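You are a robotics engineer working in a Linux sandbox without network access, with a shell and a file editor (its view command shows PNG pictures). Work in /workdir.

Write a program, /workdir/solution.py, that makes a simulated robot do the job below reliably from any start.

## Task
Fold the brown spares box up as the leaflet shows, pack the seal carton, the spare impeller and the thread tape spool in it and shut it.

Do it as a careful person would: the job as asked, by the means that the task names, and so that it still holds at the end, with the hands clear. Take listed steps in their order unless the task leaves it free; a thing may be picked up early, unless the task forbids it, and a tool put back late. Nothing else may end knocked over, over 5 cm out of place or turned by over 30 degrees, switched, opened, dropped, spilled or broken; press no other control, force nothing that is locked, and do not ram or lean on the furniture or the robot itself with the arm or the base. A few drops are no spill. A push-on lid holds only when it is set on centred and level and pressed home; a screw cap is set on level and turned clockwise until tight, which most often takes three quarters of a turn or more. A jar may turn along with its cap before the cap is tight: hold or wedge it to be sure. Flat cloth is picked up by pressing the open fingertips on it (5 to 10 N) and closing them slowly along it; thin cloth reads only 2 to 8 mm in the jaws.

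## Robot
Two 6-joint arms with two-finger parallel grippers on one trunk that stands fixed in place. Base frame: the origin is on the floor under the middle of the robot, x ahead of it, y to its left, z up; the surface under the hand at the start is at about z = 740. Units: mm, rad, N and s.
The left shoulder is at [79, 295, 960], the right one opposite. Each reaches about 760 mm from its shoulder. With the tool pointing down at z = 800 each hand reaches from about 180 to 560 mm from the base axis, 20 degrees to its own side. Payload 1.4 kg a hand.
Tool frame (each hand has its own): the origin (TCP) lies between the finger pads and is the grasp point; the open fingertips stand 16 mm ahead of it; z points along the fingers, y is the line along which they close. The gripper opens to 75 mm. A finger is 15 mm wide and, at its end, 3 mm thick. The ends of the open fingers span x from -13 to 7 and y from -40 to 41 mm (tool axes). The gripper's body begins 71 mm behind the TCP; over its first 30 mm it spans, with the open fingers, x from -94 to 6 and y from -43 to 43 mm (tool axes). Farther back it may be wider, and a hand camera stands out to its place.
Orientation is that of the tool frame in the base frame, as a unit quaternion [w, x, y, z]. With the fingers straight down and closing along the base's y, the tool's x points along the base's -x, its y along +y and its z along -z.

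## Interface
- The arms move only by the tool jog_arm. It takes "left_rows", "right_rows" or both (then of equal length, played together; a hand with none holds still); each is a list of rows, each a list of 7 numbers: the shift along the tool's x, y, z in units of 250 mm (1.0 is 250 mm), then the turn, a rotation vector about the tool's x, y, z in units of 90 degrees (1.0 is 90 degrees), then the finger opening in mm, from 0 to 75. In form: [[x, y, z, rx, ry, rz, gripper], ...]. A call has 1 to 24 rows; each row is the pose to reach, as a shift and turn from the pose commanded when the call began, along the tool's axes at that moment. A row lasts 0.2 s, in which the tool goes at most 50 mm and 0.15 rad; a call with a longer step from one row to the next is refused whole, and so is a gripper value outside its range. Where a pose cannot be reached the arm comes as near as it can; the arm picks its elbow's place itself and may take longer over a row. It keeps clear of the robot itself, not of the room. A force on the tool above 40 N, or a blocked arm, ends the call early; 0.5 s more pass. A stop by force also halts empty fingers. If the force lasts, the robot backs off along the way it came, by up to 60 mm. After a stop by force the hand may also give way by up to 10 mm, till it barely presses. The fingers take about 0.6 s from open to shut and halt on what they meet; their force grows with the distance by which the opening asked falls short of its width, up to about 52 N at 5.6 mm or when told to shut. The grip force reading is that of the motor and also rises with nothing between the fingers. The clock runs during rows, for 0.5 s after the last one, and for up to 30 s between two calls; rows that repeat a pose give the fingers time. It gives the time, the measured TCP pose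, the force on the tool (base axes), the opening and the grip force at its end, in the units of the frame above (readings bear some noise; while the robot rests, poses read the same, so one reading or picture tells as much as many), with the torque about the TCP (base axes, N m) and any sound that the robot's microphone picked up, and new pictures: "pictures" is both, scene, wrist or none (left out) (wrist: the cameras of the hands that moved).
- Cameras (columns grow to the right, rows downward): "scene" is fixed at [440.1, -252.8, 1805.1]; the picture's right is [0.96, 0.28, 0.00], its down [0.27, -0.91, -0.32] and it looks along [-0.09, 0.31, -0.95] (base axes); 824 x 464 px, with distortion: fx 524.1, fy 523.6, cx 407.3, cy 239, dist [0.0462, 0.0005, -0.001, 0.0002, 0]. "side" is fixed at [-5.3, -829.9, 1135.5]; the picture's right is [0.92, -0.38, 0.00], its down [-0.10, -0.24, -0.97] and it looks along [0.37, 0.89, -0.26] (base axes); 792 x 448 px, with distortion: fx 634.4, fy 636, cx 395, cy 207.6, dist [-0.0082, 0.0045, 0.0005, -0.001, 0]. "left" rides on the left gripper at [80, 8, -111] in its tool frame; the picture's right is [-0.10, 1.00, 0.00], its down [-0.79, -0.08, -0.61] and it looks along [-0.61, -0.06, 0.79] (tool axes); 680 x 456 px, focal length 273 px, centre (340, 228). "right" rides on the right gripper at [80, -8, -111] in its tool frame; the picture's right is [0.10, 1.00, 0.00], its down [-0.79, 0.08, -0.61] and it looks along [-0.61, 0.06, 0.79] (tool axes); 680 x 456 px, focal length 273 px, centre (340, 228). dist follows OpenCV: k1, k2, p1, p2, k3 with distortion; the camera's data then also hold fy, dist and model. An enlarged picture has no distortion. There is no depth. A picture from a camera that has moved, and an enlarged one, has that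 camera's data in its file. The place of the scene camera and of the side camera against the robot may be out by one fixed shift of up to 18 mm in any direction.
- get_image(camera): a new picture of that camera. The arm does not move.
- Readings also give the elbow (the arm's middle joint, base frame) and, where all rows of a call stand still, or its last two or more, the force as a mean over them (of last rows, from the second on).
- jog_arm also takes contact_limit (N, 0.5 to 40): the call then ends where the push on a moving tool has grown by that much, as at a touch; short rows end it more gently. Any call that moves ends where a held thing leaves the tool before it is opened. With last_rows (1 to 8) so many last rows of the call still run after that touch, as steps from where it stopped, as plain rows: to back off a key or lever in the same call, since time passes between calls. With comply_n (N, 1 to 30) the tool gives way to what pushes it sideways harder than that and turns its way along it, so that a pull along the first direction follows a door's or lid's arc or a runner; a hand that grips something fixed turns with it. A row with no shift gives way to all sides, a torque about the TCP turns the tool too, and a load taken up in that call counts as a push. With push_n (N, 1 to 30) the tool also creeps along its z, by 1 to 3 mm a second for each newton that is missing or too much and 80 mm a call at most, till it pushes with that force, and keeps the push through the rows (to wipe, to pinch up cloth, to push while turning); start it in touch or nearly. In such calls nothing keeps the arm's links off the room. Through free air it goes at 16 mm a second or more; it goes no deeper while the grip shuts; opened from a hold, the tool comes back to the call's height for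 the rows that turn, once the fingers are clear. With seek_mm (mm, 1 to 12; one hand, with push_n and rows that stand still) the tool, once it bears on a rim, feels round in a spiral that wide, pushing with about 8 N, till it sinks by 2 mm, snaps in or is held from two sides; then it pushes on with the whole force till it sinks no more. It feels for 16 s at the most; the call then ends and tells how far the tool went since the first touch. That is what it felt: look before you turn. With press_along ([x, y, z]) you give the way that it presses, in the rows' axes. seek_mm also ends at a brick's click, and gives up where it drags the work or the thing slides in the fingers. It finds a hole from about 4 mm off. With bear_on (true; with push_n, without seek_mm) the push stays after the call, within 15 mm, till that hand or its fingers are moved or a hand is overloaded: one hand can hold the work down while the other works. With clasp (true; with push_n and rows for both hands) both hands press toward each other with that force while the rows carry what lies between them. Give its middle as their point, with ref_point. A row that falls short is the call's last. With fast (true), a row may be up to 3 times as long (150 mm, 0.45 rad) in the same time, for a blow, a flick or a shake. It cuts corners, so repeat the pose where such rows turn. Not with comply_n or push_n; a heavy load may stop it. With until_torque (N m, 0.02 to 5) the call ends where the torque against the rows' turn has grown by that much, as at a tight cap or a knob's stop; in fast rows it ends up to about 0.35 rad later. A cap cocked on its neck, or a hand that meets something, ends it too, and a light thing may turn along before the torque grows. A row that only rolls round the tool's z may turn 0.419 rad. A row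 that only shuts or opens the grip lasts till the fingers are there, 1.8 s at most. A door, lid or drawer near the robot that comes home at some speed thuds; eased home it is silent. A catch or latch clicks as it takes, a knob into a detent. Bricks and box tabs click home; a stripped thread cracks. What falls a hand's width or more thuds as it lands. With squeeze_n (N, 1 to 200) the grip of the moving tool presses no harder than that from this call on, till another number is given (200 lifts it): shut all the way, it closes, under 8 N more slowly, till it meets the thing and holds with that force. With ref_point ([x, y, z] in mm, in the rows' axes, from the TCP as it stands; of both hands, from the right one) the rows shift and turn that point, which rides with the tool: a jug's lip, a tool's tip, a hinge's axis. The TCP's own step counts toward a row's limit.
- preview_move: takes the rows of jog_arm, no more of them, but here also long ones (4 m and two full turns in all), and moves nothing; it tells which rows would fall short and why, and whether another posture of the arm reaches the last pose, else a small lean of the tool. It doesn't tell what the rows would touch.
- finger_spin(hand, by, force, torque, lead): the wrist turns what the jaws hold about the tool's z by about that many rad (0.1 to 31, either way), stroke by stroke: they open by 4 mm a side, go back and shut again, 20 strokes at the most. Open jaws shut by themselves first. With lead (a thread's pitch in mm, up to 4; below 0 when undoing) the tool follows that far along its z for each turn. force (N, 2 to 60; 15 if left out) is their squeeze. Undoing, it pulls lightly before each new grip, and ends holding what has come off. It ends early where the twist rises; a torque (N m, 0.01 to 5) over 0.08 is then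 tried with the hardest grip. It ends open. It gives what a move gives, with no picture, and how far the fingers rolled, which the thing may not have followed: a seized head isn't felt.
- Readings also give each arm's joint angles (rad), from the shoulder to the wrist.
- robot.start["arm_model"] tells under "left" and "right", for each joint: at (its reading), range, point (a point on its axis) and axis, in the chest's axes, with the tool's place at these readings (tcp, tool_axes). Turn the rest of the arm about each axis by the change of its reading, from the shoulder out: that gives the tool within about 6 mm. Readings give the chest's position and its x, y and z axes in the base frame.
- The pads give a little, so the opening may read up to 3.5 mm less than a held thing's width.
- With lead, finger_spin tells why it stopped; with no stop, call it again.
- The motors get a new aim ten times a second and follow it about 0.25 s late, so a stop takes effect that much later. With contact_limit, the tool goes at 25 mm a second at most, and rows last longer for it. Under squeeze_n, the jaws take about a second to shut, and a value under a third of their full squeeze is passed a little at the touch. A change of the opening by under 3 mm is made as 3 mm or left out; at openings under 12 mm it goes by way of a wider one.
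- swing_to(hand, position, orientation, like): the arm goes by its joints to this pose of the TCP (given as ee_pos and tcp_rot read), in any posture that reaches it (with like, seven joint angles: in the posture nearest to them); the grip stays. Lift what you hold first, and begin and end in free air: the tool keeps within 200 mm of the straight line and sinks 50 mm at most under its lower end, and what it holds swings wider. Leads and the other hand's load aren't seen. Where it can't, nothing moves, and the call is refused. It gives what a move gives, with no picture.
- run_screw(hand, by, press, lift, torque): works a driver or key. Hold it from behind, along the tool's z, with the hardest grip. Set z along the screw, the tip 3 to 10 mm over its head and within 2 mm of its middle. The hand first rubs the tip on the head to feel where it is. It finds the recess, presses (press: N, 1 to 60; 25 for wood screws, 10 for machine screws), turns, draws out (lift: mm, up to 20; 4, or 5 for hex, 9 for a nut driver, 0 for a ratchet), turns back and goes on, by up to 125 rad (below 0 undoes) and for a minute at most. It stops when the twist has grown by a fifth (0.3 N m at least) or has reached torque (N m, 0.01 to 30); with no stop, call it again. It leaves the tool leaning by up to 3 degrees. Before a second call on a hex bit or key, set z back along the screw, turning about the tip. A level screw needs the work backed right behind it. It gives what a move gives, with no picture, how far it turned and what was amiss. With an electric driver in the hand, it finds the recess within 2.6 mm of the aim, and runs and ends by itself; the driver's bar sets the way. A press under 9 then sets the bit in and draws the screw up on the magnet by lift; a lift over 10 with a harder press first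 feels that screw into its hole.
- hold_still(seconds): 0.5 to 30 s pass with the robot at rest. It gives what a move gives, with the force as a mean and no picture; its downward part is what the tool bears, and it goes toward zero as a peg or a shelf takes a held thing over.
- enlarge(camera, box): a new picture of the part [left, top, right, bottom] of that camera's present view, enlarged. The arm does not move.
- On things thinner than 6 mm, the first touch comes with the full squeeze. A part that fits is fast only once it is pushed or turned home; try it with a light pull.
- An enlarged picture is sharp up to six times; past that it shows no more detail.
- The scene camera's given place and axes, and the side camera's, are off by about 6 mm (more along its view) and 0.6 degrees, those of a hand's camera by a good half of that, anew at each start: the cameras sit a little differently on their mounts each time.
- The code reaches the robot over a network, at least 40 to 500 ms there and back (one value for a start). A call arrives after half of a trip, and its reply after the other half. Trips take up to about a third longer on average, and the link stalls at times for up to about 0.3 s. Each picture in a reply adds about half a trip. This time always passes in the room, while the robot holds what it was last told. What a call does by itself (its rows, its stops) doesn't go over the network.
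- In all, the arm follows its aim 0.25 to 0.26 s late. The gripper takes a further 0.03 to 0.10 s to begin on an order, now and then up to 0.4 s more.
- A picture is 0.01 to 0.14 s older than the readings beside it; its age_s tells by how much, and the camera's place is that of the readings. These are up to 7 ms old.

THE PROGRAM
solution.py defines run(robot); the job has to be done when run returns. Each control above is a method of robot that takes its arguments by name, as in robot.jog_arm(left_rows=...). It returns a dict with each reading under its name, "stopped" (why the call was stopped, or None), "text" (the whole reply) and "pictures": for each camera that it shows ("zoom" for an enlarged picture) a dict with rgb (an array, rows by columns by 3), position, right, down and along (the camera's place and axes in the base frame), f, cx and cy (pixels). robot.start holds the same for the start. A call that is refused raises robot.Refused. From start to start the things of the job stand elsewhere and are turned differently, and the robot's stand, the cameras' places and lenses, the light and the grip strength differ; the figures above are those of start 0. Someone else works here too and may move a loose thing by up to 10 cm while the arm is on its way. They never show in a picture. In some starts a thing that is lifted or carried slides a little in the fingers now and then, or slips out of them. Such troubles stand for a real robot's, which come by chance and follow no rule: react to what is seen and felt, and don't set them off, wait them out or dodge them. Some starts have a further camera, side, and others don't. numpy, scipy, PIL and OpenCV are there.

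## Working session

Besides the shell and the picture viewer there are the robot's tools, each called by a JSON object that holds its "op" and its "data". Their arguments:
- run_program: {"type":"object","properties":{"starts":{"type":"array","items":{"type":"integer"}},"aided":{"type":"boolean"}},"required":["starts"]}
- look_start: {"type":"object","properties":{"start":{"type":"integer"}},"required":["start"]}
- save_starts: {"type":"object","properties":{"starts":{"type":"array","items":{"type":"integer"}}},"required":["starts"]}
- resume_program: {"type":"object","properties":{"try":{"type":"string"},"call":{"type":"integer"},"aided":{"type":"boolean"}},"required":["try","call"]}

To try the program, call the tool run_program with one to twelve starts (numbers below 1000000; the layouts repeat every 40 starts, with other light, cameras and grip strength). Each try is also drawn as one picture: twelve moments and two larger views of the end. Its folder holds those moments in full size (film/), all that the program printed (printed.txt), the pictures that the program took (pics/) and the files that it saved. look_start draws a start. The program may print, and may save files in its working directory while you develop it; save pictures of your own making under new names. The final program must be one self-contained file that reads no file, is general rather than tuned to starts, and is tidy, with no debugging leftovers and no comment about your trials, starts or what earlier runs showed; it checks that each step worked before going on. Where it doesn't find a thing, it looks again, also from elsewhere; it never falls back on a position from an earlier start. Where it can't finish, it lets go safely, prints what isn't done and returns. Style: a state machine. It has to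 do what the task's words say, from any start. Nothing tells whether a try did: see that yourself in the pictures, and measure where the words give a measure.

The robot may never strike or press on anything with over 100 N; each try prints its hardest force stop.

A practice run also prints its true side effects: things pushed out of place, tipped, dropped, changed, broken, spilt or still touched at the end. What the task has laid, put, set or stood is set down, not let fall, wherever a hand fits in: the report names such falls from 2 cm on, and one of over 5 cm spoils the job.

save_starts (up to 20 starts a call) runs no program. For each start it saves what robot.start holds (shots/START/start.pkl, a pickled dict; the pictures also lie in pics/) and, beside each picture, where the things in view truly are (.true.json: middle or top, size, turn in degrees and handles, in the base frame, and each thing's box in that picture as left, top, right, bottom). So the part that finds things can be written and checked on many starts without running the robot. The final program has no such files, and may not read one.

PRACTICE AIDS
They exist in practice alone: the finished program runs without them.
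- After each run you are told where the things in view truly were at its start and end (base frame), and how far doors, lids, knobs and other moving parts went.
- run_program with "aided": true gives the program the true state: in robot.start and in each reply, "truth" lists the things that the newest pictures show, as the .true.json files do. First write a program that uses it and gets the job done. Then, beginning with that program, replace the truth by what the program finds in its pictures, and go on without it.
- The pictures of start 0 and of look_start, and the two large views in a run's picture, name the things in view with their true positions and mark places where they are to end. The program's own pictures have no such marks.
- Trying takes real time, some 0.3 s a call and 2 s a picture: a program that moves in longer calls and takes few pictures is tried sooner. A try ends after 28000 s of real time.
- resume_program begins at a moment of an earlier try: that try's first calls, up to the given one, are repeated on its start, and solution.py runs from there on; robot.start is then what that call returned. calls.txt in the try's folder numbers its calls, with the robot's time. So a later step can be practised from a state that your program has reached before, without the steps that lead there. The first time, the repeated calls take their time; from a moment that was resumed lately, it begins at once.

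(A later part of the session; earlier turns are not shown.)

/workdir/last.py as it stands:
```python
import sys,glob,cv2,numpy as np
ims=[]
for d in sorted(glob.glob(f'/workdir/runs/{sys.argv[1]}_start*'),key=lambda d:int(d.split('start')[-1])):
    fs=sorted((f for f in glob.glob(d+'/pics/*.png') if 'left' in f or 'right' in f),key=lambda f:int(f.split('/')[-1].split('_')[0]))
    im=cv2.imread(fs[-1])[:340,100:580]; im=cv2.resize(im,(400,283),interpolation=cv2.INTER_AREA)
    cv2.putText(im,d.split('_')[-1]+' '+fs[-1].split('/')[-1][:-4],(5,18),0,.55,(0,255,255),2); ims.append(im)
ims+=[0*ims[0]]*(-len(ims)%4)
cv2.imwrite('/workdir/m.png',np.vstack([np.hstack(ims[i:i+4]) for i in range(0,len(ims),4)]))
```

View /workdir/m.png

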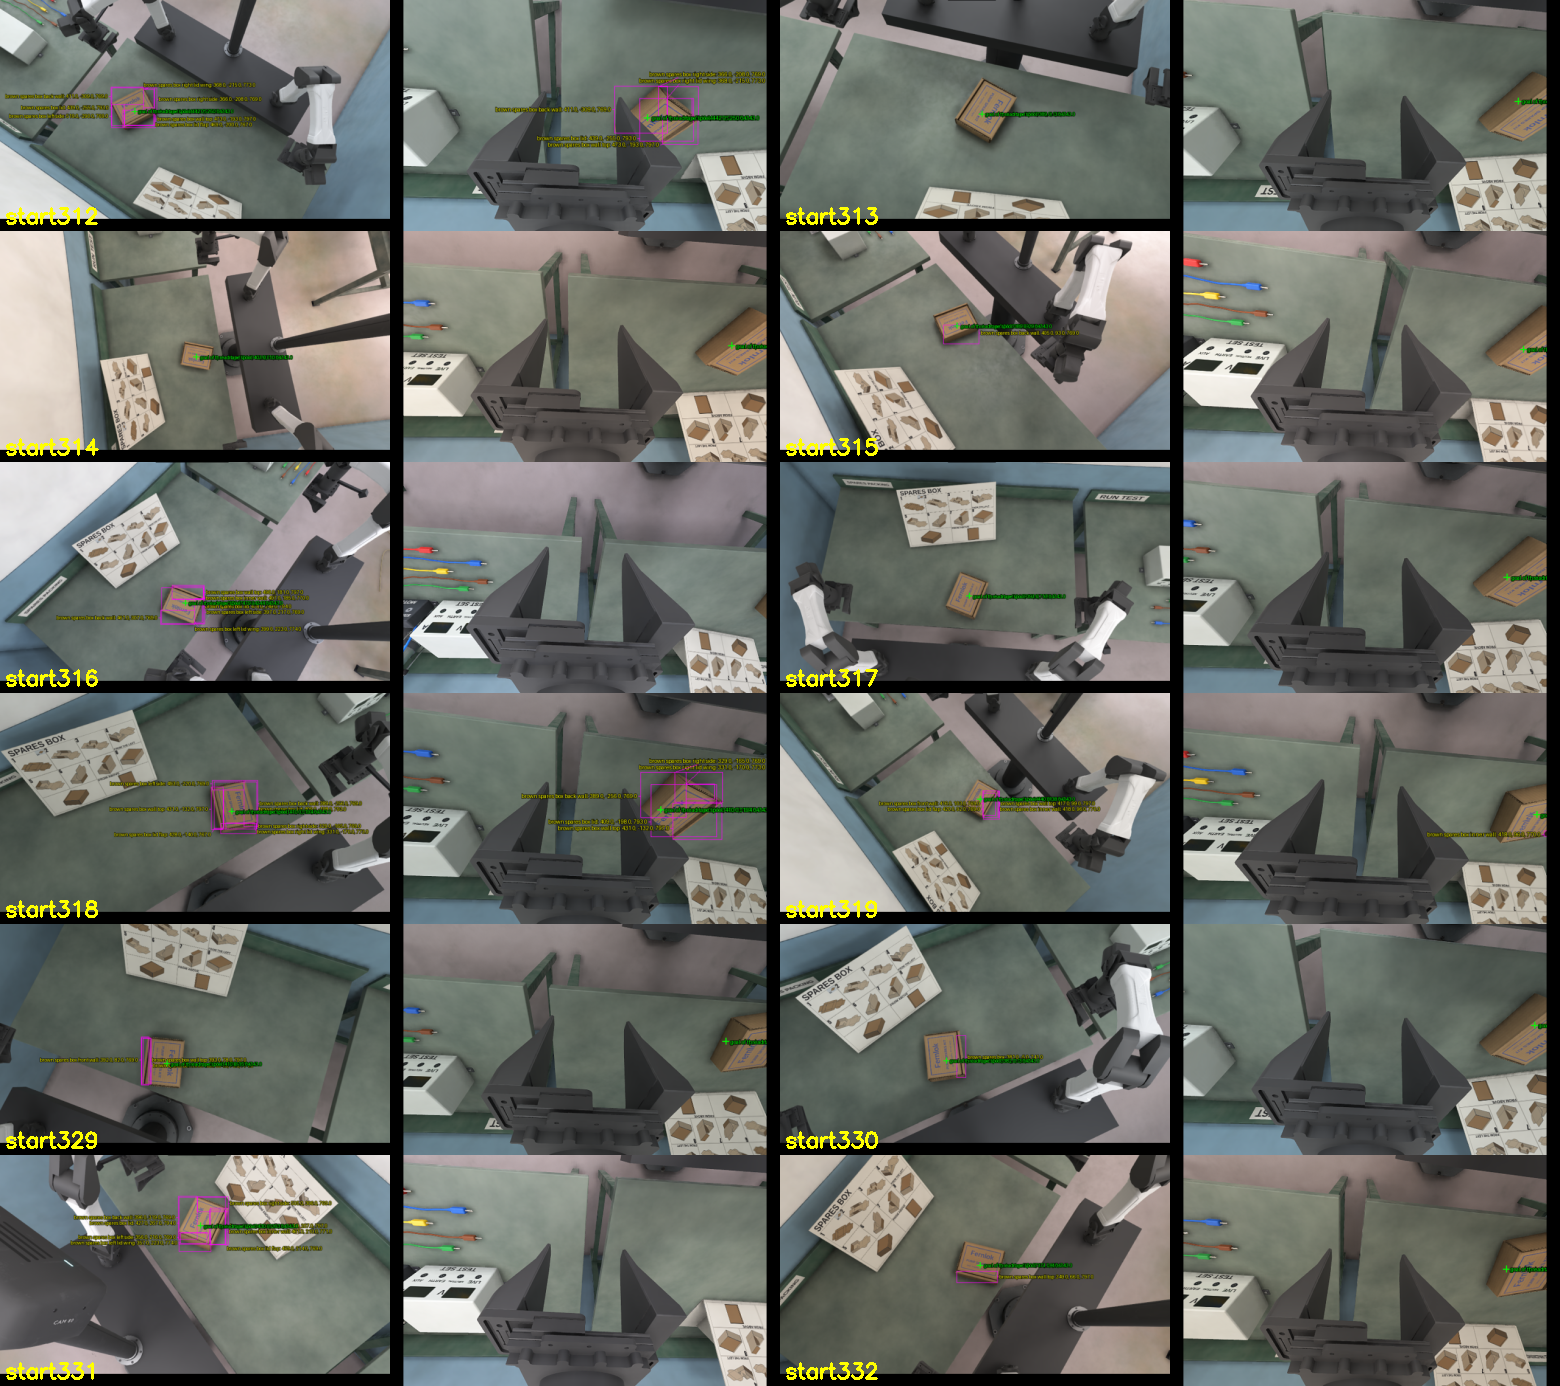

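```bash
cd /workdir && python last.py 122
```

```text
(no output)
```

View /workdir/m.png

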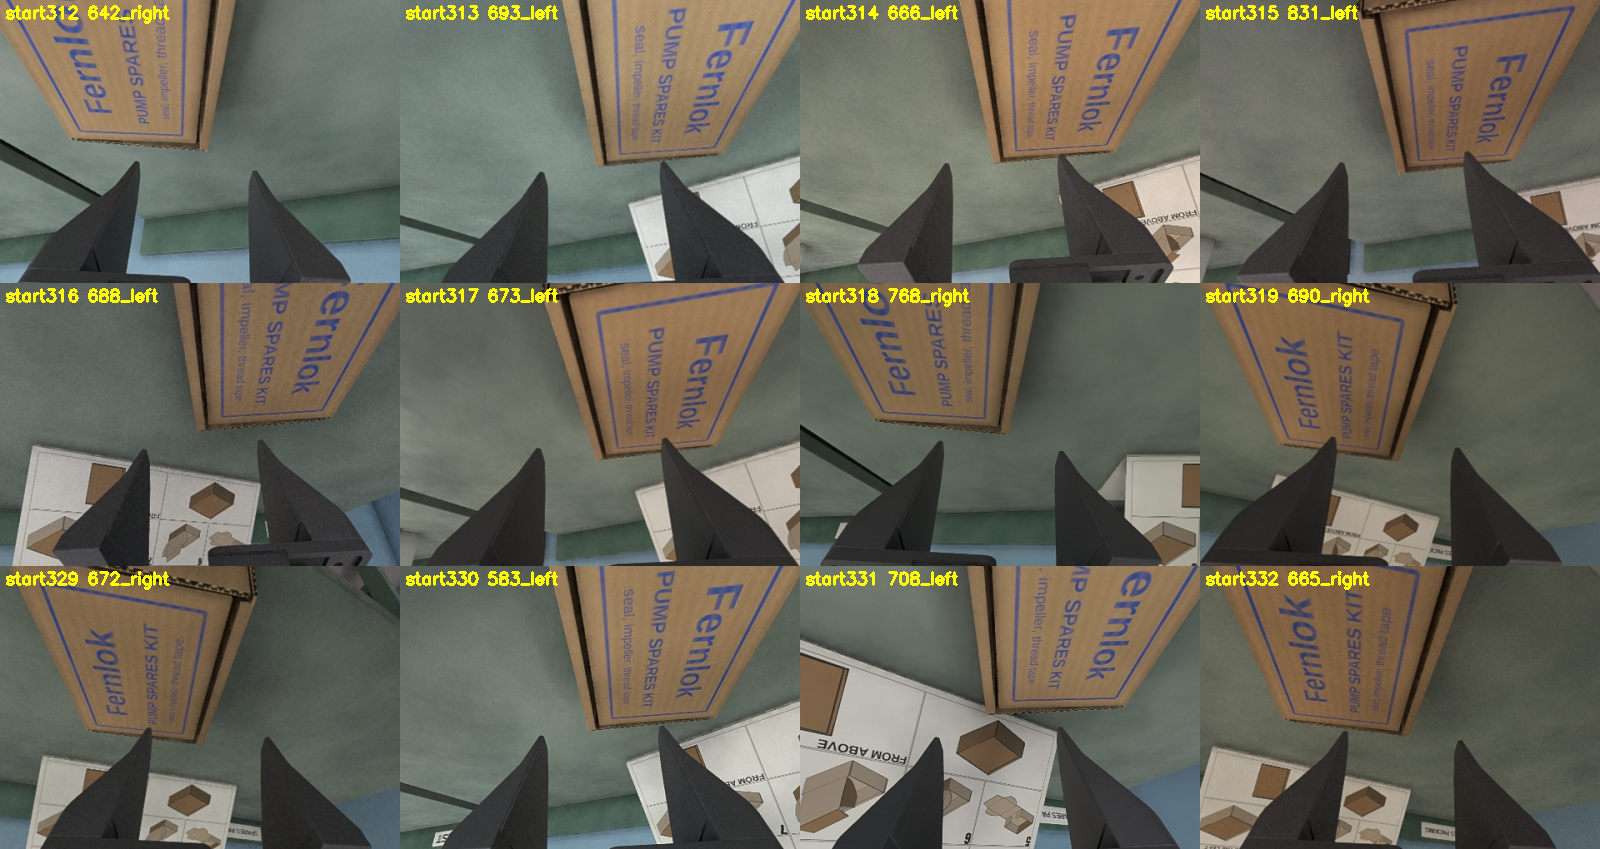

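```bash
cd /workdir && cmp solution.py cand_122.py && grep -n -i "open(\|pickle\|imwrite\|truth\|import \|print(\|TODO\|debug\|trial\|layout\|earlier run\|# dev" solution.py | cut -c1-160; echo; grep -n "#" solution.py | sed 's/^\([0-9]*\):.*#/\1: #/' | cut -c1-150
```

```text
7:import re
8:from collections import Counter
9:from contextlib import suppress
10:from enum import Enum
11:from itertools import compress, islice, product
13:import cv2
14:import numpy as np
15:from scipy.ndimage import distance_transform_edt, map_coordinates
16:from scipy.sparse import csr_matrix
17:from scipy.sparse.csgraph import dijkstra
18:from scipy.spatial import cKDTree
19:from scipy.spatial.transform import Rotation
2728:                print(f'While {self.state.value}: {trouble}.')
2733:        print('; '.join(['The box is folded, packed and shut', *self.doubts]) + '.')
2837:        print('Not done:', '; '.join(state.value for state in steps[first:]))

23: # of the robot's trunk
32: # ---------------------------------------------------------------- geometry
94: # ---------------------------------------------------------------- the box
95: # Box frame: u to the right, v toward the lid, w up from the bench under the middle of the base.
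108: # name: parent, a point of the crease, direction away from the crease, outline when flat
186: # ---------------------------------------------------------------- the arms
188: # the fingertips ahead of the TCP
189: # N m / rad
190: # rad that a moving joint trails
191: # rad that a link trails its motor
192: # rad / N m between motor and link
194: # radii of the links from the wrist to the upper arm
195: # and what the robot keeps clear round them
236: # the arm stretched straight up
309: # the way in which each joint last moved
310: # what it was found to stay short of its command, beyond its friction
311: # the share of the force asked for that its joints bear
312: # points on the part that it carries, in the tool frame
334: # ---------------------------------------------------------------- pictures
339: # in the map of what is hidden; all else that hides is 1
471: # for doubt in the model
628: # it is not the camera that is off: the box has been moved
650: # ---------------------------------------------------------------- moving and looking
657: # how far a joint and the tool may be held back before the arm counts as blocked
763: # the command stays as near to that row as it could come
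769: # a stop sets the commands of both arms to their poses
772: # which is also said of card that shifts between the fingers
930: # ---------------------------------------------------------------- the bench, the leaflet and the parts
984: # its place in the box frame, once it is packed
985: # where it was laid out of the way
986: # places at which a hand looked for it in vain
1102: # the near edge of its hole
1126: # the hands' cameras also tell how the scene camera is off
1180: # it is there, but does not show its exact place
1189: # half hidden, but still there
1190: # of the yaws that look alike, the nearest
1195: # a packed part is sought outside only once it has been missed in the box
1275: # ---------------------------------------------------------------- ways of laying a hand on the box
1276: # A pose is the place of the fingertips and the tool's axes, in the box frame.
1323: # a way of a higher grade is less sure, and is taken only if no place near by allows a lower one
1324: # points that need the bench under them
1325: # how many of the poses are taken while the other hand holds the box
1326: # how many of the poses are taken before the box goes along with the hand
1327: # crease angles that it may leave behind when it goes wrong
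1328: # points of the panels that it moves toward the holding arm
1329: # points that the panels pass on their way up
1330: # for a hand, a tree of the room on the bench that the box has to leave it
1339: # the tilt with which the outer finger gets under a lifted edge
1444: # the fingers' slanted edges face the side and may not come down on it
1536: # the angles of the back wall and of the lid, the hand's tilt toward the front, the opening
1551: # a lid that is bent already keeps the wall back
1603: # the wall's angle, that of both top creases together, the push inward and downward
1605: # the outer fingertip's height, the hand's tilt, the opening, the push inward and downward
1608: # angles of the wall and of its top while the top crease is broken
1653: # their low corners by the part's middle
1681: # where the part comes to lie
1724: # ---------------------------------------------------------------- where to do a step
1731: # a turn of one radian counts as so many millimetres
1736: # hands with their ways
1737: # places to which no hand can slide the box from where it is
1952: # ---------------------------------------------------------------- the steps
1961: # hands with the poses at which they did not get or set down a part
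1962: # how often each part was to be laid aside
2027: # until it has worked
2136: # sides that may be in a wing's way
2176: # the jaws may be late
2278: # until both fingertips bear
2286: # less than makes the inner finger slide
2325: # a shallow hold only serves to raise the edge further
2334: # the ears have rubbed on the walls beside them
2355: # the finger has pushed at the edge instead of getting under it
2407: # the closing jaws may ride up on the bent inner wall
2425: # a push on a wall that leans far out would tip the box
2591: # the box is in the way
2619: # by the floor or by another part
2636: # or else it does not hang free
2651: # then the jaws lie nearer to the crease and have to shut further
2687: # ---------------------------------------------------------------- the state machine
2706: # in any one state
2760: # later the ears would be in the hand's way
```

{"op": "run_program", "data": {"starts": [333,334,335,336,337,338,339,360,361,362,363,364], "aided": false}}

```text
start 333: the program ran to its end; ended at 1494 s after 596 calls; force stops 0; side effects: none; picture: runs/123_start333/film.png
truly, at the start (base frame, mm): brown spares box middle [406.0, 45.0, 741.0], turned 13.0 degrees; seal carton middle [405.0, -351.0, 752.0], turned 149.0 degrees; brown spares box inside top [406.0, 47.0, 743.0], turned 13.0 degrees; spare impeller middle [544.0, -158.0, 751.0], turned 3.0 degrees; thread tape spool middle [392.0, -239.0, 749.0], turned 73.0 degrees; brown spares box left side middle [295.0, 19.0, 741.0], turned to -0.0 degrees (shut 90.0, open 0.0); brown spares box left front ear middle [317.0, -71.0, 741.0], turned to -0.0 degrees (shut 90.0, open 0.0); brown spares box left back ear middle [274.0, 109.0, 741.0], turned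 to 0.0 degrees (shut 90.0, open 0.0); brown spares box inner wall middle [442.0, -106.0, 741.0], turned to -0.0 degrees (shut 90.0, open 0.0); brown spares box wall top middle [435.0, -77.0, 741.0], turned to -0.0 degrees (shut 90.0, open 0.0); brown spares box front wall middle [428.0, -47.0, 741.0], turned to -0.0 degrees (shut 90.0, open 0.0); brown spares box back wall middle [385.0, 137.0, 741.0], turned to -0.0 degrees (shut 90.0, open 0.0); brown spares box left lid wing middle [264.0, 203.0, 741.0], turned to 0.0 degrees (shut 90.0, open 0.0); brown spares box lid middle [364.0, 224.0, 741.0], turned to -0.0 degrees (shut 90.0, open 0.0); brown spares box right side middle [517.0, 71.0, 741.0], turned to -0.0 degrees (shut 90.0, open 0.0); brown spares box right back ear middle [496.0, 161.0, 741.0], turned to 0.0 degrees (shut 90.0, open 0.0)
truly, at the end (base frame, mm): brown spares box middle [360.0, 5.0, 741.0], turned -15.0 degrees; seal carton middle [305.0, 9.0, 755.0], turned -104.0 degrees; brown spares box inside top [360.0, 7.0, 743.0], turned -15.0 degrees; spare impeller middle [362.0, 23.0, 754.0], turned 4.0 degrees; thread tape spool middle [400.0, -20.0, 752.0], turned 148.0 degrees; brown spares box left back ear middle [321.0, 81.0, 769.0], turned to 89.5 degrees (shut 90.0, open 0.0)
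truly, parts that move: brown spares box left side turns from 90 (shut) to 0 (open) degrees: -0 at the start, -0 to 145.4 on the way, 89.7 at the end; brown spares box left front ear turns from 90 (shut) to 0 (open) degrees: -0 at the start, -20.6 to 147.9 on the way, 89.6 at the end; brown spares box left back ear turns from 90 (shut) to 0 (open) degrees: 0 at the start, -20.9 to 147.8 on the way, 89.5 at the end; brown spares box inner wall turns from 90 (shut) to 0 (open) degrees: -0 at the start, -0.2 to 109.9 on the way, 99.4 at the end; brown spares box wall top turns from 90 (shut) to 0 (open) degrees: -0 at the start, -0.9 to 97.7 on the way, 79.7 at the end; brown spares box front wall turns from 90 (shut) to 0 (open) degrees: -0 at the start, -2.3 to 90.4 on the way, 89.6 at the end; brown spares box back wall turns from 90 (shut) to 0 (open) degrees: -0 at the start, -1.4 to 90.4 on the way, 87.8 at the end; brown spares box left lid wing turns from 90 (shut) to 0 (open) degrees: 0 at the start, 0 to 149.1 on the way, 88.2 at the end
The box is folded, packed and shut.

start 334: the program ran to its end; ended at 2066 s after 691 calls; force stops 0; side effects: none; picture: runs/123_start334/film.png
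truly, at the start (base frame, mm): brown spares box middle [440.0, 138.0, 741.0], turned -22.0 degrees; seal carton middle [588.0, -73.0, 752.0], turned -12.0 degrees; brown spares box inside top [440.0, 140.0, 743.0], turned -22.0 degrees; spare impeller middle [418.0, -308.0, 751.0], turned 178.0 degrees; thread tape spool middle [494.0, -140.0, 749.0], turned 44.0 degrees; brown spares box left front ear middle [300.0, 94.0, 741.0], turned to -0.0 degrees (shut 90.0, open 0.0); brown spares box left side middle [333.0, 180.0, 741.0], turned to -0.0 degrees (shut 90.0, open 0.0); brown spares box front wall middle [405.0, 50.0, 741.0], turned to -0.0 degrees (shut 90.0, open 0.0); brown spares box wall top middle [394.0, 22.0, 741.0], turned to -0.0 degrees (shut 90.0, open 0.0); brown spares box inner wall middle [382.0, -7.0, 741.0], turned to -0.0 degrees (shut 90.0, open 0.0); brown spares box left back ear middle [367.0, 266.0, 741.0], turned to 0.0 degrees (shut 90.0, open 0.0); brown spares box back wall middle [474.0, 226.0, 741.0], turned to -0.0 degrees (shut 90.0, open 0.0); brown spares box right front ear middle [512.0, 10.0, 741.0], turned to -0.0 degrees (shut 90.0, open 0.0); brown spares box right side middle [546.0, 96.0, 741.0], turned to -0.0 degrees (shut 90.0, open 0.0); brown spares box left lid wing middle [413.0, 349.0, 741.0], turned to 0.0 degrees (shut 90.0, open 0.0); brown spares box right back ear middle [580.0, 182.0, 741.0], turned to 0.0 degrees (shut 90.0, open 0.0)
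truly, at the end (base frame, mm): brown spares box middle [455.0, 267.0, 741.0], turned 20.0 degrees; seal carton middle [413.0, 238.0, 755.0], turned 110.0 degrees; brown spares box inside top [454.0, 268.0, 743.0], turned 20.0 degrees; spare impeller middle [442.0, 291.0, 754.0], turned -2.0 degrees; thread tape spool middle [507.0, 271.0, 752.0], turned 142.0 degrees; brown spares box left back ear middle [380.0, 307.0, 769.0], turned to 89.5 degrees (shut 90.0, open 0.0); brown spares box back wall middle [432.0, 330.0, 769.0], turned to 88.7 degrees (shut 90.0, open 0.0); brown spares box left lid wing middle [375.0, 243.0, 773.0], turned to 88.1 degrees (shut 90.0, open 0.0); brown spares box lid middle [453.0, 273.0, 793.0], turned to 94.3 degrees (shut 90.0, open 0.0); brown spares box left side middle [373.0, 238.0, 769.0], turned to 89.7 degrees (shut 90.0, open 0.0); brown spares box right back ear middle [488.0, 346.0, 769.0], turned to 89.5 degrees (shut 90.0, open 0.0); brown spares box right lid wing middle [531.0, 298.0, 773.0], turned to 89.1 degrees (shut 90.0, open 0.0); brown spares box wall top middle [476.0, 207.0, 797.0], turned to 81.3 degrees (shut 90.0, open 0.0); brown spares box left front ear middle [422.0, 188.0, 769.0], turned to 89.6 degrees (shut 90.0, open 0.0); brown spares box right side middle [536.0, 296.0, 769.0], turned to 89.7 degrees (shut 90.0, open 0.0); brown spares box lid flap middle [473.0, 214.0, 767.0], turned to 85.6 degrees (shut 90.0, open 0.0)
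truly, parts that move: brown spares box left front ear turns from 90 (shut) to 0 (open) degrees: -0 at the start, -24.4 to 148.5 on the way, 89.6 at the end; brown spares box left side turns from 90 (shut) to 0 (open) degrees: -0 at the start, -0 to 146.7 on the way, 89.7 at the end; brown spares box front wall turns from 90 (shut) to 0 (open) degrees: -0 at the start, -1 to 90.4 on the way, 89.6 at the end; brown spares box wall top turns from 90 (shut) to 0 (open) degrees: -0 at the start, -1.3 to 99 on the way, 81.3 at the end; brown spares box inner wall turns from 90 (shut) to 0 (open) degrees: -0 at the start, -0 to 99.8 on the way, 97.8 at the end; brown spares box left back ear turns from 90 (shut) to 0 (open) degrees: 0 at the start, -24.7 to 147.1 on the way, 89.5 at the end; brown spares box back wall turns from 90 (shut) to 0 (open) degrees: -0 at the start, -2.1 to 90.4 on the way, 88.7 at the end; brown spares box right front ear turns from 90 (shut) to 0 (open) degrees: -0 at the start, -27.8 to 147.2 on the way, 89.6 at the end
While standing the sides up: the box does not look as expected.
The box is folded, packed and shut.

start 335: the program ran to its end; ended at 1551 s after 584 calls; force stops 0; side effects: none; picture: runs/123_start335/film.png
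truly, at the start (base frame, mm): brown spares box middle [422.0, 42.0, 741.0], turned 34.0 degrees; seal carton middle [326.0, -178.0, 752.0], turned -99.0 degrees; brown spares box inside top [421.0, 43.0, 743.0], turned 34.0 degrees; spare impeller middle [545.0, -195.0, 751.0], turned -108.0 degrees; thread tape spool middle [392.0, -341.0, 749.0], turned 55.0 degrees; brown spares box left back ear middle [276.0, 56.0, 741.0], turned to 0.0 degrees (shut 90.0, open 0.0); brown spares box left lid wing middle [234.0, 140.0, 741.0], turned to 0.0 degrees (shut 90.0, open 0.0); brown spares box left side middle [327.0, -21.0, 741.0], turned to -0.0 degrees (shut 90.0, open 0.0); brown spares box back wall middle [370.0, 120.0, 741.0], turned to -0.0 degrees (shut 90.0, open 0.0); brown spares box lid middle [321.0, 194.0, 741.0], turned to -0.0 degrees (shut 90.0, open 0.0); brown spares box left front ear middle [378.0, -99.0, 741.0], turned to -0.0 degrees (shut 90.0, open 0.0); brown spares box lid flap middle [275.0, 265.0, 741.0], turned to -0.0 degrees (shut 90.0, open 0.0); brown spares box right back ear middle [466.0, 182.0, 741.0], turned to 0.0 degrees (shut 90.0, open 0.0); brown spares box right lid wing middle [405.0, 253.0, 741.0], turned to 0.0 degrees (shut 90.0, open 0.0); brown spares box front wall middle [474.0, -37.0, 741.0], turned to -0.0 degrees (shut 90.0, open 0.0); brown spares box inner wall middle [508.0, -88.0, 741.0], turned to -0.0 degrees (shut 90.0, open 0.0)
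truly, at the end (base frame, mm): brown spares box middle [464.0, 172.0, 741.0], turned 6.0 degrees; seal carton middle [413.0, 156.0, 755.0], turned -85.0 degrees; brown spares box inside top [464.0, 174.0, 743.0], turned 6.0 degrees; spare impeller middle [457.0, 191.0, 754.0], turned -13.0 degrees; thread tape spool middle [507.0, 165.0, 752.0], turned 153.0 degrees; brown spares box left back ear middle [400.0, 229.0, 769.0], turned to 89.5 degrees (shut 90.0, open 0.0); brown spares box back wall middle [456.0, 240.0, 769.0], turned to 87.8 degrees (shut 90.0, open 0.0); brown spares box left lid wing middle [381.0, 168.0, 774.0], turned to 88.5 degrees (shut 90.0, open 0.0); brown spares box left side middle [378.0, 163.0, 769.0], turned to 89.7 degrees (shut 90.0, open 0.0); brown spares box lid middle [463.0, 179.0, 794.0], turned to 94.1 degrees (shut 90.0, open 0.0); brown spares box right back ear middle [514.0, 242.0, 769.0], turned to 89.5 degrees (shut 90.0, open 0.0); brown spares box left front ear middle [414.0, 103.0, 769.0], turned to 89.6 degrees (shut 90.0, open 0.0); brown spares box wall top middle [471.0, 109.0, 797.0], turned to 79.5 degrees (shut 90.0, open 0.0); brown spares box right lid wing middle [545.0, 186.0, 774.0], turned to 88.5 degrees (shut 90.0, open 0.0); brown spares box lid flap middle [470.0, 118.0, 769.0], turned to 85.7 degrees (shut 90.0, open 0.0); brown spares box inner wall middle [471.0, 113.0, 771.0], turned to 99.7 degrees (shut 90.0, open 0.0)
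truly, parts that move: brown spares box left back ear turns from 90 (shut) to 0 (open) degrees: 0 at the start, -21.7 to 147.7 on the way, 89.5 at the end; brown spares box left lid wing turns from 90 (shut) to 0 (open) degrees: 0 at the start, 0 to 148.3 on the way, 88.5 at the end; brown spares box left side turns from 90 (shut) to 0 (open) degrees: -0 at the start, -0 to 145.7 on the way, 89.7 at the end; brown spares box back wall turns from 90 (shut) to 0 (open) degrees: -0 at the start, -1 to 90.4 on the way, 87.8 at the end; brown spares box lid turns from 90 (shut) to 0 (open) degrees: -0 at the start, -2.6 to 94.1 on the way, 94.1 at the end; brown spares box left front ear turns from 90 (shut) to 0 (open) degrees: -0 at the start, -21.4 to 147.6 on the way, 89.6 at the end; brown spares box lid flap turns from 90 (shut) to 0 (open) degrees: -0 at the start, -0 to 129.5 on the way, 85.7 at the end; brown spares box right back ear turns from 90 (shut) to 0 (open) degrees: 0 at the start, -26.1 to 147.6 on the way, 89.5 at the end
The box is folded, packed and shut.

start 336: the program ran to its end; ended at 1526 s after 607 calls; force stops 0; side effects: none; picture: runs/123_start336/film.png
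truly, at the start (base frame, mm): brown spares box middle [467.0, 157.0, 741.0], turned -9.0 degrees; seal carton middle [424.0, -114.0, 752.0], turned -102.0 degrees; brown spares box inside top [468.0, 159.0, 743.0], turned -9.0 degrees; spare impeller middle [623.0, -53.0, 751.0], turned -101.0 degrees; thread tape spool middle [578.0, -142.0, 749.0], turned 11.0 degrees; brown spares box left side middle [355.0, 176.0, 741.0], turned to -0.0 degrees (shut 90.0, open 0.0); brown spares box left front ear middle [340.0, 85.0, 741.0], turned to -0.0 degrees (shut 90.0, open 0.0); brown spares box left back ear middle [370.0, 267.0, 741.0], turned to 0.0 degrees (shut 90.0, open 0.0); brown spares box front wall middle [452.0, 64.0, 741.0], turned to -0.0 degrees (shut 90.0, open 0.0); brown spares box back wall middle [483.0, 250.0, 741.0], turned to -0.0 degrees (shut 90.0, open 0.0); brown spares box wall top middle [447.0, 34.0, 741.0], turned to -0.0 degrees (shut 90.0, open 0.0); brown spares box inner wall middle [442.0, 4.0, 741.0], turned to -0.0 degrees (shut 90.0, open 0.0); brown spares box left lid wing middle [397.0, 358.0, 741.0], turned to 0.0 degrees (shut 90.0, open 0.0); brown spares box lid middle [497.0, 338.0, 741.0], turned to -0.0 degrees (shut 90.0, open 0.0); brown spares box right side middle [580.0, 139.0, 741.0], turned to -0.0 degrees (shut 90.0, open 0.0); brown spares box right front ear middle [565.0, 47.0, 741.0], turned to -0.0 degrees (shut 90.0, open 0.0)
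truly, at the end (base frame, mm): brown spares box middle [388.0, -2.0, 741.0], turned -170.0 degrees; seal carton middle [435.0, 17.0, 755.0], turned -82.0 degrees; brown spares box inside top [388.0, -4.0, 743.0], turned -170.0 degrees; spare impeller middle [401.0, -33.0, 754.0], turned 77.0 degrees; thread tape spool middle [349.0, 4.0, 752.0], turned -173.0 degrees; brown spares box wall top middle [377.0, 60.0, 797.0], turned to 77.8 degrees (shut 90.0, open 0.0)
truly, parts that move: brown spares box left side turns from 90 (shut) to 0 (open) degrees: -0 at the start, -0 to 146.3 on the way, 88.7 at the end; brown spares box left front ear turns from 90 (shut) to 0 (open) degrees: -0 at the start, -23 to 148.4 on the way, 89.6 at the end; brown spares box left back ear turns from 90 (shut) to 0 (open) degrees: 0 at the start, -23.3 to 147.7 on the way, 90 at the end; brown spares box front wall turns from 90 (shut) to 0 (open) degrees: -0 at the start, -0.7 to 90.5 on the way, 89.6 at the end; brown spares box back wall turns from 90 (shut) to 0 (open) degrees: -0 at the start, -1.1 to 90.4 on the way, 87.8 at the end; brown spares box wall top turns from 90 (shut) to 0 (open) degrees: -0 at the start, -1.4 to 97.4 on the way, 77.8 at the end; brown spares box inner wall turns from 90 (shut) to 0 (open) degrees: -0 at the start, -0 to 109.2 on the way, 101.3 at the end; brown spares box left lid wing turns from 90 (shut) to 0 (open) degrees: 0 at the start, 0 to 147.7 on the way, 87.6 at the end
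The box is folded, packed and shut.

start 337: the program ran to its end; ended at 1616 s after 673 calls; force stops 0; side effects: none; picture: runs/123_start337/film.png
truly, at the start (base frame, mm): brown spares box middle [501.0, 169.0, 741.0], turned 6.0 degrees; seal carton middle [492.0, -160.0, 752.0], turned -97.0 degrees; brown spares box inside top [501.0, 170.0, 743.0], turned 6.0 degrees; spare impeller middle [474.0, -79.0, 751.0], turned -96.0 degrees; thread tape spool middle [711.0, -24.0, 749.0], turned -173.0 degrees; brown spares box left side middle [388.0, 157.0, 741.0], turned to -0.0 degrees (shut 90.0, open 0.0); brown spares box left back ear middle [379.0, 250.0, 741.0], turned to 0.0 degrees (shut 90.0, open 0.0); brown spares box left front ear middle [397.0, 65.0, 741.0], turned to -0.0 degrees (shut 90.0, open 0.0); brown spares box back wall middle [492.0, 262.0, 741.0], turned to -0.0 degrees (shut 90.0, open 0.0); brown spares box front wall middle [511.0, 75.0, 741.0], turned to -0.0 degrees (shut 90.0, open 0.0); brown spares box left lid wing middle [381.0, 344.0, 741.0], turned to 0.0 degrees (shut 90.0, open 0.0); brown spares box wall top middle [514.0, 44.0, 741.0], turned to -0.0 degrees (shut 90.0, open 0.0); brown spares box inner wall middle [517.0, 14.0, 741.0], turned to -0.0 degrees (shut 90.0, open 0.0); brown spares box lid middle [483.0, 351.0, 741.0], turned to -0.0 degrees (shut 90.0, open 0.0); brown spares box right side middle [615.0, 180.0, 741.0], turned to -0.0 degrees (shut 90.0, open 0.0); brown spares box right back ear middle [606.0, 272.0, 741.0], turned to 0.0 degrees (shut 90.0, open 0.0)
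truly, at the end (base frame, mm): brown spares box middle [396.0, 35.0, 741.0], turned -24.0 degrees; seal carton middle [343.0, 47.0, 755.0], turned -115.0 degrees; brown spares box inside top [397.0, 36.0, 743.0], turned -24.0 degrees; spare impeller middle [400.0, 56.0, 754.0], turned 116.0 degrees; thread tape spool middle [426.0, 8.0, 752.0], turned -107.0 degrees; brown spares box left back ear middle [370.0, 116.0, 769.0], turned to 89.5 degrees (shut 90.0, open 0.0); brown spares box left lid wing middle [323.0, 74.0, 773.0], turned to 88.5 degrees (shut 90.0, open 0.0); brown spares box left side middle [317.0, 71.0, 769.0], turned to 89.8 degrees (shut 90.0, open 0.0); brown spares box back wall middle [424.0, 97.0, 769.0], turned to 87.8 degrees (shut 90.0, open 0.0)
truly, parts that move: brown spares box left side turns from 90 (shut) to 0 (open) degrees: -0 at the start, -0 to 146.3 on the way, 89.8 at the end; brown spares box left back ear turns from 90 (shut) to 0 (open) degrees: 0 at the start, -23.3 to 148 on the way, 89.5 at the end; brown spares box left front ear turns from 90 (shut) to 0 (open) degrees: -0 at the start, -23 to 148.2 on the way, 89.6 at the end; brown spares box back wall turns from 90 (shut) to 0 (open) degrees: -0 at the start, -1.3 to 90.4 on the way, 87.8 at the end; brown spares box front wall turns from 90 (shut) to 0 (open) degrees: -0 at the start, -2.1 to 90.5 on the way, 89.6 at the end; brown spares box left lid wing turns from 90 (shut) to 0 (open) degrees: 0 at the start, 0 to 148.9 on the way, 88.5 at the end; brown spares box wall top turns from 90 (shut) to 0 (open) degrees: -0 at the start, -1.8 to 98 on the way, 79.2 at the end; brown spares box inner wall turns from 90 (shut) to 0 (open) degrees: -0 at the start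, -0.4 to 108 on the way, 99.9 at the end
The box is folded, packed and shut.

start 338: the program ran to its end; ended at 1569 s after 663 calls; force stops 0; side effects: none; picture: runs/123_start338/film.png
truly, at the start (base frame, mm): brown spares box middle [420.0, 259.0, 741.0], turned -4.0 degrees; seal carton middle [406.0, 11.0, 752.0], turned 30.0 degrees; brown spares box inside top [421.0, 261.0, 743.0], turned -4.0 degrees; spare impeller middle [557.0, -11.0, 751.0], turned -172.0 degrees; thread tape spool middle [622.0, -150.0, 749.0], turned 175.0 degrees; brown spares box left side middle [307.0, 268.0, 741.0], turned to -0.0 degrees (shut 90.0, open 0.0); brown spares box left front ear middle [300.0, 175.0, 741.0], turned to -0.0 degrees (shut 90.0, open 0.0); brown spares box left back ear middle [314.0, 360.0, 741.0], turned to 0.0 degrees (shut 90.0, open 0.0); brown spares box front wall middle [413.0, 165.0, 741.0], turned to -0.0 degrees (shut 90.0, open 0.0); brown spares box wall top middle [411.0, 134.0, 741.0], turned to -0.0 degrees (shut 90.0, open 0.0); brown spares box back wall middle [427.0, 353.0, 741.0], turned to -0.0 degrees (shut 90.0, open 0.0); brown spares box inner wall middle [409.0, 104.0, 741.0], turned to -0.0 degrees (shut 90.0, open 0.0); brown spares box left lid wing middle [332.0, 452.0, 741.0], turned to 0.0 degrees (shut 90.0, open 0.0); brown spares box right side middle [534.0, 251.0, 741.0], turned to -0.0 degrees (shut 90.0, open 0.0); brown spares box right front ear middle [527.0, 158.0, 741.0], turned to -0.0 degrees (shut 90.0, open 0.0); brown spares box lid middle [434.0, 442.0, 741.0], turned to -0.0 degrees (shut 90.0, open 0.0)
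truly, at the end (base frame, mm): brown spares box middle [447.0, 232.0, 741.0], turned 24.0 degrees; seal carton middle [403.0, 199.0, 755.0], turned 115.0 degrees; brown spares box inside top [447.0, 234.0, 743.0], turned 24.0 degrees; spare impeller middle [440.0, 249.0, 754.0], turned 49.0 degrees; thread tape spool middle [493.0, 237.0, 752.0], turned -74.0 degrees; brown spares box left back ear middle [369.0, 267.0, 769.0], turned to 89.5 degrees (shut 90.0, open 0.0); brown spares box back wall middle [420.0, 294.0, 769.0], turned to 87.8 degrees (shut 90.0, open 0.0); brown spares box right back ear middle [474.0, 314.0, 769.0], turned to 89.5 degrees (shut 90.0, open 0.0); brown spares box lid middle [445.0, 239.0, 794.0], turned to 94.8 degrees (shut 90.0, open 0.0); brown spares box left lid wing middle [370.0, 203.0, 773.0], turned to 88.8 degrees (shut 90.0, open 0.0); brown spares box left side middle [368.0, 197.0, 769.0], turned to 89.7 degrees (shut 90.0, open 0.0); brown spares box right lid wing middle [521.0, 271.0, 773.0], turned to 89.1 degrees (shut 90.0, open 0.0); brown spares box right side middle [527.0, 268.0, 769.0], turned to 89.7 degrees (shut 90.0, open 0.0); brown spares box wall top middle [473.0, 174.0, 797.0], turned to 79.1 degrees (shut 90.0, open 0.0); brown spares box left front ear middle [421.0, 151.0, 769.0], turned to 89.6 degrees (shut 90.0, open 0.0); brown spares box lid flap middle [470.0, 182.0, 768.0], turned to 85.0 degrees (shut 90.0, open 0.0)
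truly, parts that move: brown spares box left side turns from 90 (shut) to 0 (open) degrees: -0 at the start, -0 to 146.2 on the way, 89.7 at the end; brown spares box left front ear turns from 90 (shut) to 0 (open) degrees: -0 at the start, -22.8 to 147.4 on the way, 89.6 at the end; brown spares box left back ear turns from 90 (shut) to 0 (open) degrees: 0 at the start, -23 to 147.9 on the way, 89.5 at the end; brown spares box front wall turns from 90 (shut) to 0 (open) degrees: -0 at the start, -2.6 to 90.5 on the way, 89.6 at the end; brown spares box wall top turns from 90 (shut) to 0 (open) degrees: -0 at the start, -1.3 to 97.4 on the way, 79.1 at the end; brown spares box back wall turns from 90 (shut) to 0 (open) degrees: -0 at the start, -1.5 to 90.4 on the way, 87.8 at the end; brown spares box inner wall turns from 90 (shut) to 0 (open) degrees: -0 at the start, -0 to 109.8 on the way, 100 at the end; brown spares box left lid wing turns from 90 (shut) to 0 (open) degrees: 0 at the start, 0 to 149.4 on the way, 88.8 at the end
While standing the sides up: the box does not look as expected.
The box is folded, packed and shut.

start 339: the program ran to its end; ended at 1746 s after 627 calls; force stops 0; side effects: none; picture: runs/123_start339/film.png
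truly, at the start (base frame, mm): brown spares box middle [459.0, 92.0, 741.0], turned 2.0 degrees; seal carton middle [427.0, -164.0, 752.0], turned -15.0 degrees; brown spares box inside top [459.0, 94.0, 743.0], turned 2.0 degrees; spare impeller middle [626.0, -105.0, 751.0], turned -11.0 degrees; thread tape spool middle [395.0, -289.0, 749.0], turned 159.0 degrees; brown spares box left side middle [345.0, 89.0, 741.0], turned to -0.0 degrees (shut 90.0, open 0.0); brown spares box left front ear middle [348.0, -4.0, 741.0], turned to -0.0 degrees (shut 90.0, open 0.0); brown spares box left back ear middle [343.0, 182.0, 741.0], turned to 0.0 degrees (shut 90.0, open 0.0); brown spares box inner wall middle [463.0, -64.0, 741.0], turned to -0.0 degrees (shut 90.0, open 0.0); brown spares box left lid wing middle [352.0, 275.0, 741.0], turned to 0.0 degrees (shut 90.0, open 0.0); brown spares box front wall middle [462.0, -2.0, 741.0], turned to -0.0 degrees (shut 90.0, open 0.0); brown spares box back wall middle [457.0, 186.0, 741.0], turned to -0.0 degrees (shut 90.0, open 0.0); brown spares box wall top middle [462.0, -33.0, 741.0], turned to -0.0 degrees (shut 90.0, open 0.0); brown spares box lid middle [454.0, 275.0, 741.0], turned to -0.0 degrees (shut 90.0, open 0.0); brown spares box right side middle [573.0, 95.0, 741.0], turned to -0.0 degrees (shut 90.0, open 0.0); brown spares box right front ear middle [576.0, 2.0, 741.0], turned to -0.0 degrees (shut 90.0, open 0.0)
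truly, at the end (base frame, mm): brown spares box middle [373.0, -19.0, 741.0], turned -170.0 degrees; seal carton middle [424.0, -1.0, 755.0], turned 99.0 degrees; brown spares box inside top [373.0, -20.0, 743.0], turned -170.0 degrees; spare impeller middle [385.0, -45.0, 754.0], turned -93.0 degrees; thread tape spool middle [328.0, -12.0, 752.0], turned 62.0 degrees; brown spares box right back ear middle [327.0, -91.0, 769.0], turned to 89.5 degrees (shut 90.0, open 0.0)
truly, parts that move: brown spares box left side turns from 90 (shut) to 0 (open) degrees: -0 at the start, -0 to 145.6 on the way, 89.7 at the end; brown spares box left front ear turns from 90 (shut) to 0 (open) degrees: -0 at the start, -21.2 to 148.1 on the way, 89.6 at the end; brown spares box left back ear turns from 90 (shut) to 0 (open) degrees: 0 at the start, -21.4 to 147.7 on the way, 89.5 at the end; brown spares box inner wall turns from 90 (shut) to 0 (open) degrees: -0 at the start, -0 to 109.4 on the way, 99.3 at the end; brown spares box left lid wing turns from 90 (shut) to 0 (open) degrees: 0 at the start, 0 to 149.7 on the way, 88.9 at the end; brown spares box front wall turns from 90 (shut) to 0 (open) degrees: -0 at the start, -1.4 to 90.4 on the way, 89.6 at the end; brown spares box back wall turns from 90 (shut) to 0 (open) degrees: -0 at the start, -1.3 to 90.4 on the way, 87.8 at the end; brown spares box wall top turns from 90 (shut) to 0 (open) degrees: -0 at the start, -1.3 to 96.9 on the way, 79.8 at the end
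While packing the parts: the seal carton has been moved.
The box is folded, packed and shut.

start 360: the program ran to its end; ended at 1570 s after 622 calls; force stops 0; side effects: none; picture: runs/123_start360/film.png
truly, at the start (base frame, mm): brown spares box middle [345.0, 239.0, 741.0], turned 149.0 degrees; seal carton middle [472.0, -226.0, 752.0], turned -85.0 degrees; brown spares box inside top [344.0, 237.0, 743.0], turned 149.0 degrees; spare impeller middle [375.0, -80.0, 751.0], turned -164.0 degrees; thread tape spool middle [511.0, -104.0, 749.0], turned 95.0 degrees; brown spares box back wall middle [297.0, 158.0, 741.0], turned to -0.0 degrees (shut 90.0, open 0.0); brown spares box right back ear middle [200.0, 217.0, 741.0], turned to 0.0 degrees (shut 90.0, open 0.0); brown spares box lid middle [252.0, 81.0, 741.0], turned to -0.0 degrees (shut 90.0, open 0.0); brown spares box right side middle [247.0, 297.0, 741.0], turned to -0.0 degrees (shut 90.0, open 0.0); brown spares box right lid wing middle [162.0, 131.0, 741.0], turned to 0.0 degrees (shut 90.0, open 0.0); brown spares box left back ear middle [396.0, 101.0, 741.0], turned to 0.0 degrees (shut 90.0, open 0.0); brown spares box left side middle [443.0, 181.0, 741.0], turned to -0.0 degrees (shut 90.0, open 0.0); brown spares box left lid wing middle [338.0, 26.0, 741.0], turned to 0.0 degrees (shut 90.0, open 0.0); brown spares box front wall middle [393.0, 320.0, 741.0], turned to -0.0 degrees (shut 90.0, open 0.0); brown spares box lid flap middle [209.0, 8.0, 741.0], turned to 0.0 degrees (shut 90.0, open 0.0); brown spares box right front ear middle [294.0, 376.0, 741.0], turned to -0.0 degrees (shut 90.0, open 0.0)
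truly, at the end (base frame, mm): brown spares box middle [401.0, 180.0, 741.0], turned 20.0 degrees; seal carton middle [358.0, 153.0, 755.0], turned -69.0 degrees; brown spares box inside top [401.0, 182.0, 743.0], turned 20.0 degrees; spare impeller middle [387.0, 203.0, 754.0], turned -65.0 degrees; thread tape spool middle [447.0, 184.0, 752.0], turned 119.0 degrees; brown spares box back wall middle [378.0, 243.0, 769.0], turned to 87.8 degrees (shut 90.0, open 0.0); brown spares box left back ear middle [326.0, 220.0, 769.0], turned to 89.5 degrees (shut 90.0, open 0.0); brown spares box lid middle [399.0, 187.0, 794.0], turned to 94.6 degrees (shut 90.0, open 0.0); brown spares box left lid wing middle [322.0, 156.0, 773.0], turned to 88.5 degrees (shut 90.0, open 0.0); brown spares box left side middle [320.0, 150.0, 769.0], turned to 89.7 degrees (shut 90.0, open 0.0); brown spares box right side middle [483.0, 210.0, 769.0], turned to 89.7 degrees (shut 90.0, open 0.0); brown spares box wall top middle [423.0, 120.0, 797.0], turned to 81.9 degrees (shut 90.0, open 0.0); brown spares box lid flap middle [420.0, 128.0, 768.0], turned to 85.2 degrees (shut 90.0, open 0.0); brown spares box inner wall middle [422.0, 124.0, 770.0], turned to 97.3 degrees (shut 90.0, open 0.0); brown spares box left front ear middle [370.0, 101.0, 769.0], turned to 89.6 degrees (shut 90.0, open 0.0); brown spares box front wall middle [425.0, 117.0, 769.0], turned to 89.5 degrees (shut 90.0, open 0.0)
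truly, parts that move: brown spares box back wall turns from 90 (shut) to 0 (open) degrees: -0 at the start, -1.4 to 90.4 on the way, 87.8 at the end; brown spares box right back ear turns from 90 (shut) to 0 (open) degrees: 0 at the start, -22.8 to 147 on the way, 89.5 at the end; brown spares box lid turns from 90 (shut) to 0 (open) degrees: -0 at the start, -2.7 to 94.6 on the way, 94.6 at the end; brown spares box right side turns from 90 (shut) to 0 (open) degrees: -0 at the start, -0 to 146.2 on the way, 89.7 at the end; brown spares box right lid wing turns from 90 (shut) to 0 (open) degrees: 0 at the start, 0 to 150 on the way, 89.2 at the end; brown spares box left back ear turns from 90 (shut) to 0 (open) degrees: 0 at the start, -33.2 to 147.8 on the way, 89.5 at the end; brown spares box left side turns from 90 (shut) to 0 (open) degrees: -0 at the start, -0 to 149.5 on the way, 89.7 at the end; brown spares box left lid wing turns from 90 (shut) to 0 (open) degrees: 0 at the start, 0 to 149.1 on the way, 88.5 at the end
The box is folded, packed and shut.

start 361: the program ran to its end; ended at 1637 s after 629 calls; force stops 0; side effects: none; picture: runs/123_start361/film.png
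truly, at the start (base frame, mm): brown spares box middle [460.0, 70.0, 741.0], turned 3.0 degrees; seal carton middle [306.0, -259.0, 752.0], turned -40.0 degrees; brown spares box inside top [460.0, 72.0, 743.0], turned 3.0 degrees; spare impeller middle [434.0, -185.0, 751.0], turned -19.0 degrees; thread tape spool middle [574.0, -170.0, 749.0], turned -33.0 degrees; brown spares box left side middle [346.0, 65.0, 741.0], turned to -0.0 degrees (shut 90.0, open 0.0); brown spares box left front ear middle [350.0, -27.0, 741.0], turned to -0.0 degrees (shut 90.0, open 0.0); brown spares box left back ear middle [342.0, 158.0, 741.0], turned to 0.0 degrees (shut 90.0, open 0.0); brown spares box inner wall middle [467.0, -85.0, 741.0], turned to -0.0 degrees (shut 90.0, open 0.0); brown spares box wall top middle [466.0, -55.0, 741.0], turned to -0.0 degrees (shut 90.0, open 0.0); brown spares box front wall middle [464.0, -24.0, 741.0], turned to -0.0 degrees (shut 90.0, open 0.0); brown spares box left lid wing middle [349.0, 252.0, 741.0], turned to 0.0 degrees (shut 90.0, open 0.0); brown spares box back wall middle [456.0, 165.0, 741.0], turned to -0.0 degrees (shut 90.0, open 0.0); brown spares box lid middle [452.0, 254.0, 741.0], turned to -0.0 degrees (shut 90.0, open 0.0); brown spares box right front ear middle [578.0, -17.0, 741.0], turned to -0.0 degrees (shut 90.0, open 0.0); brown spares box right side middle [574.0, 76.0, 741.0], turned to -0.0 degrees (shut 90.0, open 0.0)
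truly, at the end (base frame, mm): brown spares box middle [374.0, 105.0, 741.0], turned 4.0 degrees; seal carton middle [325.0, 89.0, 755.0], turned -84.0 degrees; brown spares box inside top [374.0, 107.0, 743.0], turned 4.0 degrees; spare impeller middle [368.0, 121.0, 754.0], turned -46.0 degrees; thread tape spool middle [418.0, 94.0, 752.0], turned -29.0 degrees; brown spares box left back ear middle [312.0, 164.0, 769.0], turned to 89.5 degrees (shut 90.0, open 0.0); brown spares box back wall middle [369.0, 173.0, 769.0], turned to 87.8 degrees (shut 90.0, open 0.0); brown spares box right back ear middle [426.0, 173.0, 769.0], turned to 89.5 degrees (shut 90.0, open 0.0); brown spares box left lid wing middle [291.0, 104.0, 774.0], turned to 88.1 degrees (shut 90.0, open 0.0); brown spares box lid middle [373.0, 112.0, 794.0], turned to 94.3 degrees (shut 90.0, open 0.0); brown spares box left side middle [288.0, 99.0, 769.0], turned to 89.7 degrees (shut 90.0, open 0.0)
truly, parts that move: brown spares box left side turns from 90 (shut) to 0 (open) degrees: -0 at the start, -0 to 146.4 on the way, 89.7 at the end; brown spares box left front ear turns from 90 (shut) to 0 (open) degrees: -0 at the start, -23.4 to 147.4 on the way, 89.6 at the end; brown spares box left back ear turns from 90 (shut) to 0 (open) degrees: 0 at the start, -23.7 to 147.6 on the way, 89.5 at the end; brown spares box inner wall turns from 90 (shut) to 0 (open) degrees: -0 at the start, -0 to 109.5 on the way, 99.5 at the end; brown spares box wall top turns from 90 (shut) to 0 (open) degrees: -0 at the start, -1.3 to 97.4 on the way, 79.6 at the end; brown spares box front wall turns from 90 (shut) to 0 (open) degrees: -0 at the start, -0.9 to 90.4 on the way, 89.6 at the end; brown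 spares box left lid wing turns from 90 (shut) to 0 (open) degrees: 0 at the start, 0 to 147.6 on the way, 88.1 at the end; brown spares box back wall turns from 90 (shut) to 0 (open) degrees: -0 at the start, -1.1 to 90.4 on the way, 87.8 at the end
The box is folded, packed and shut.

start 362: the program ran to its end; ended at 1716 s after 624 calls; force stops 0; side effects: none; picture: runs/123_start362/film.png
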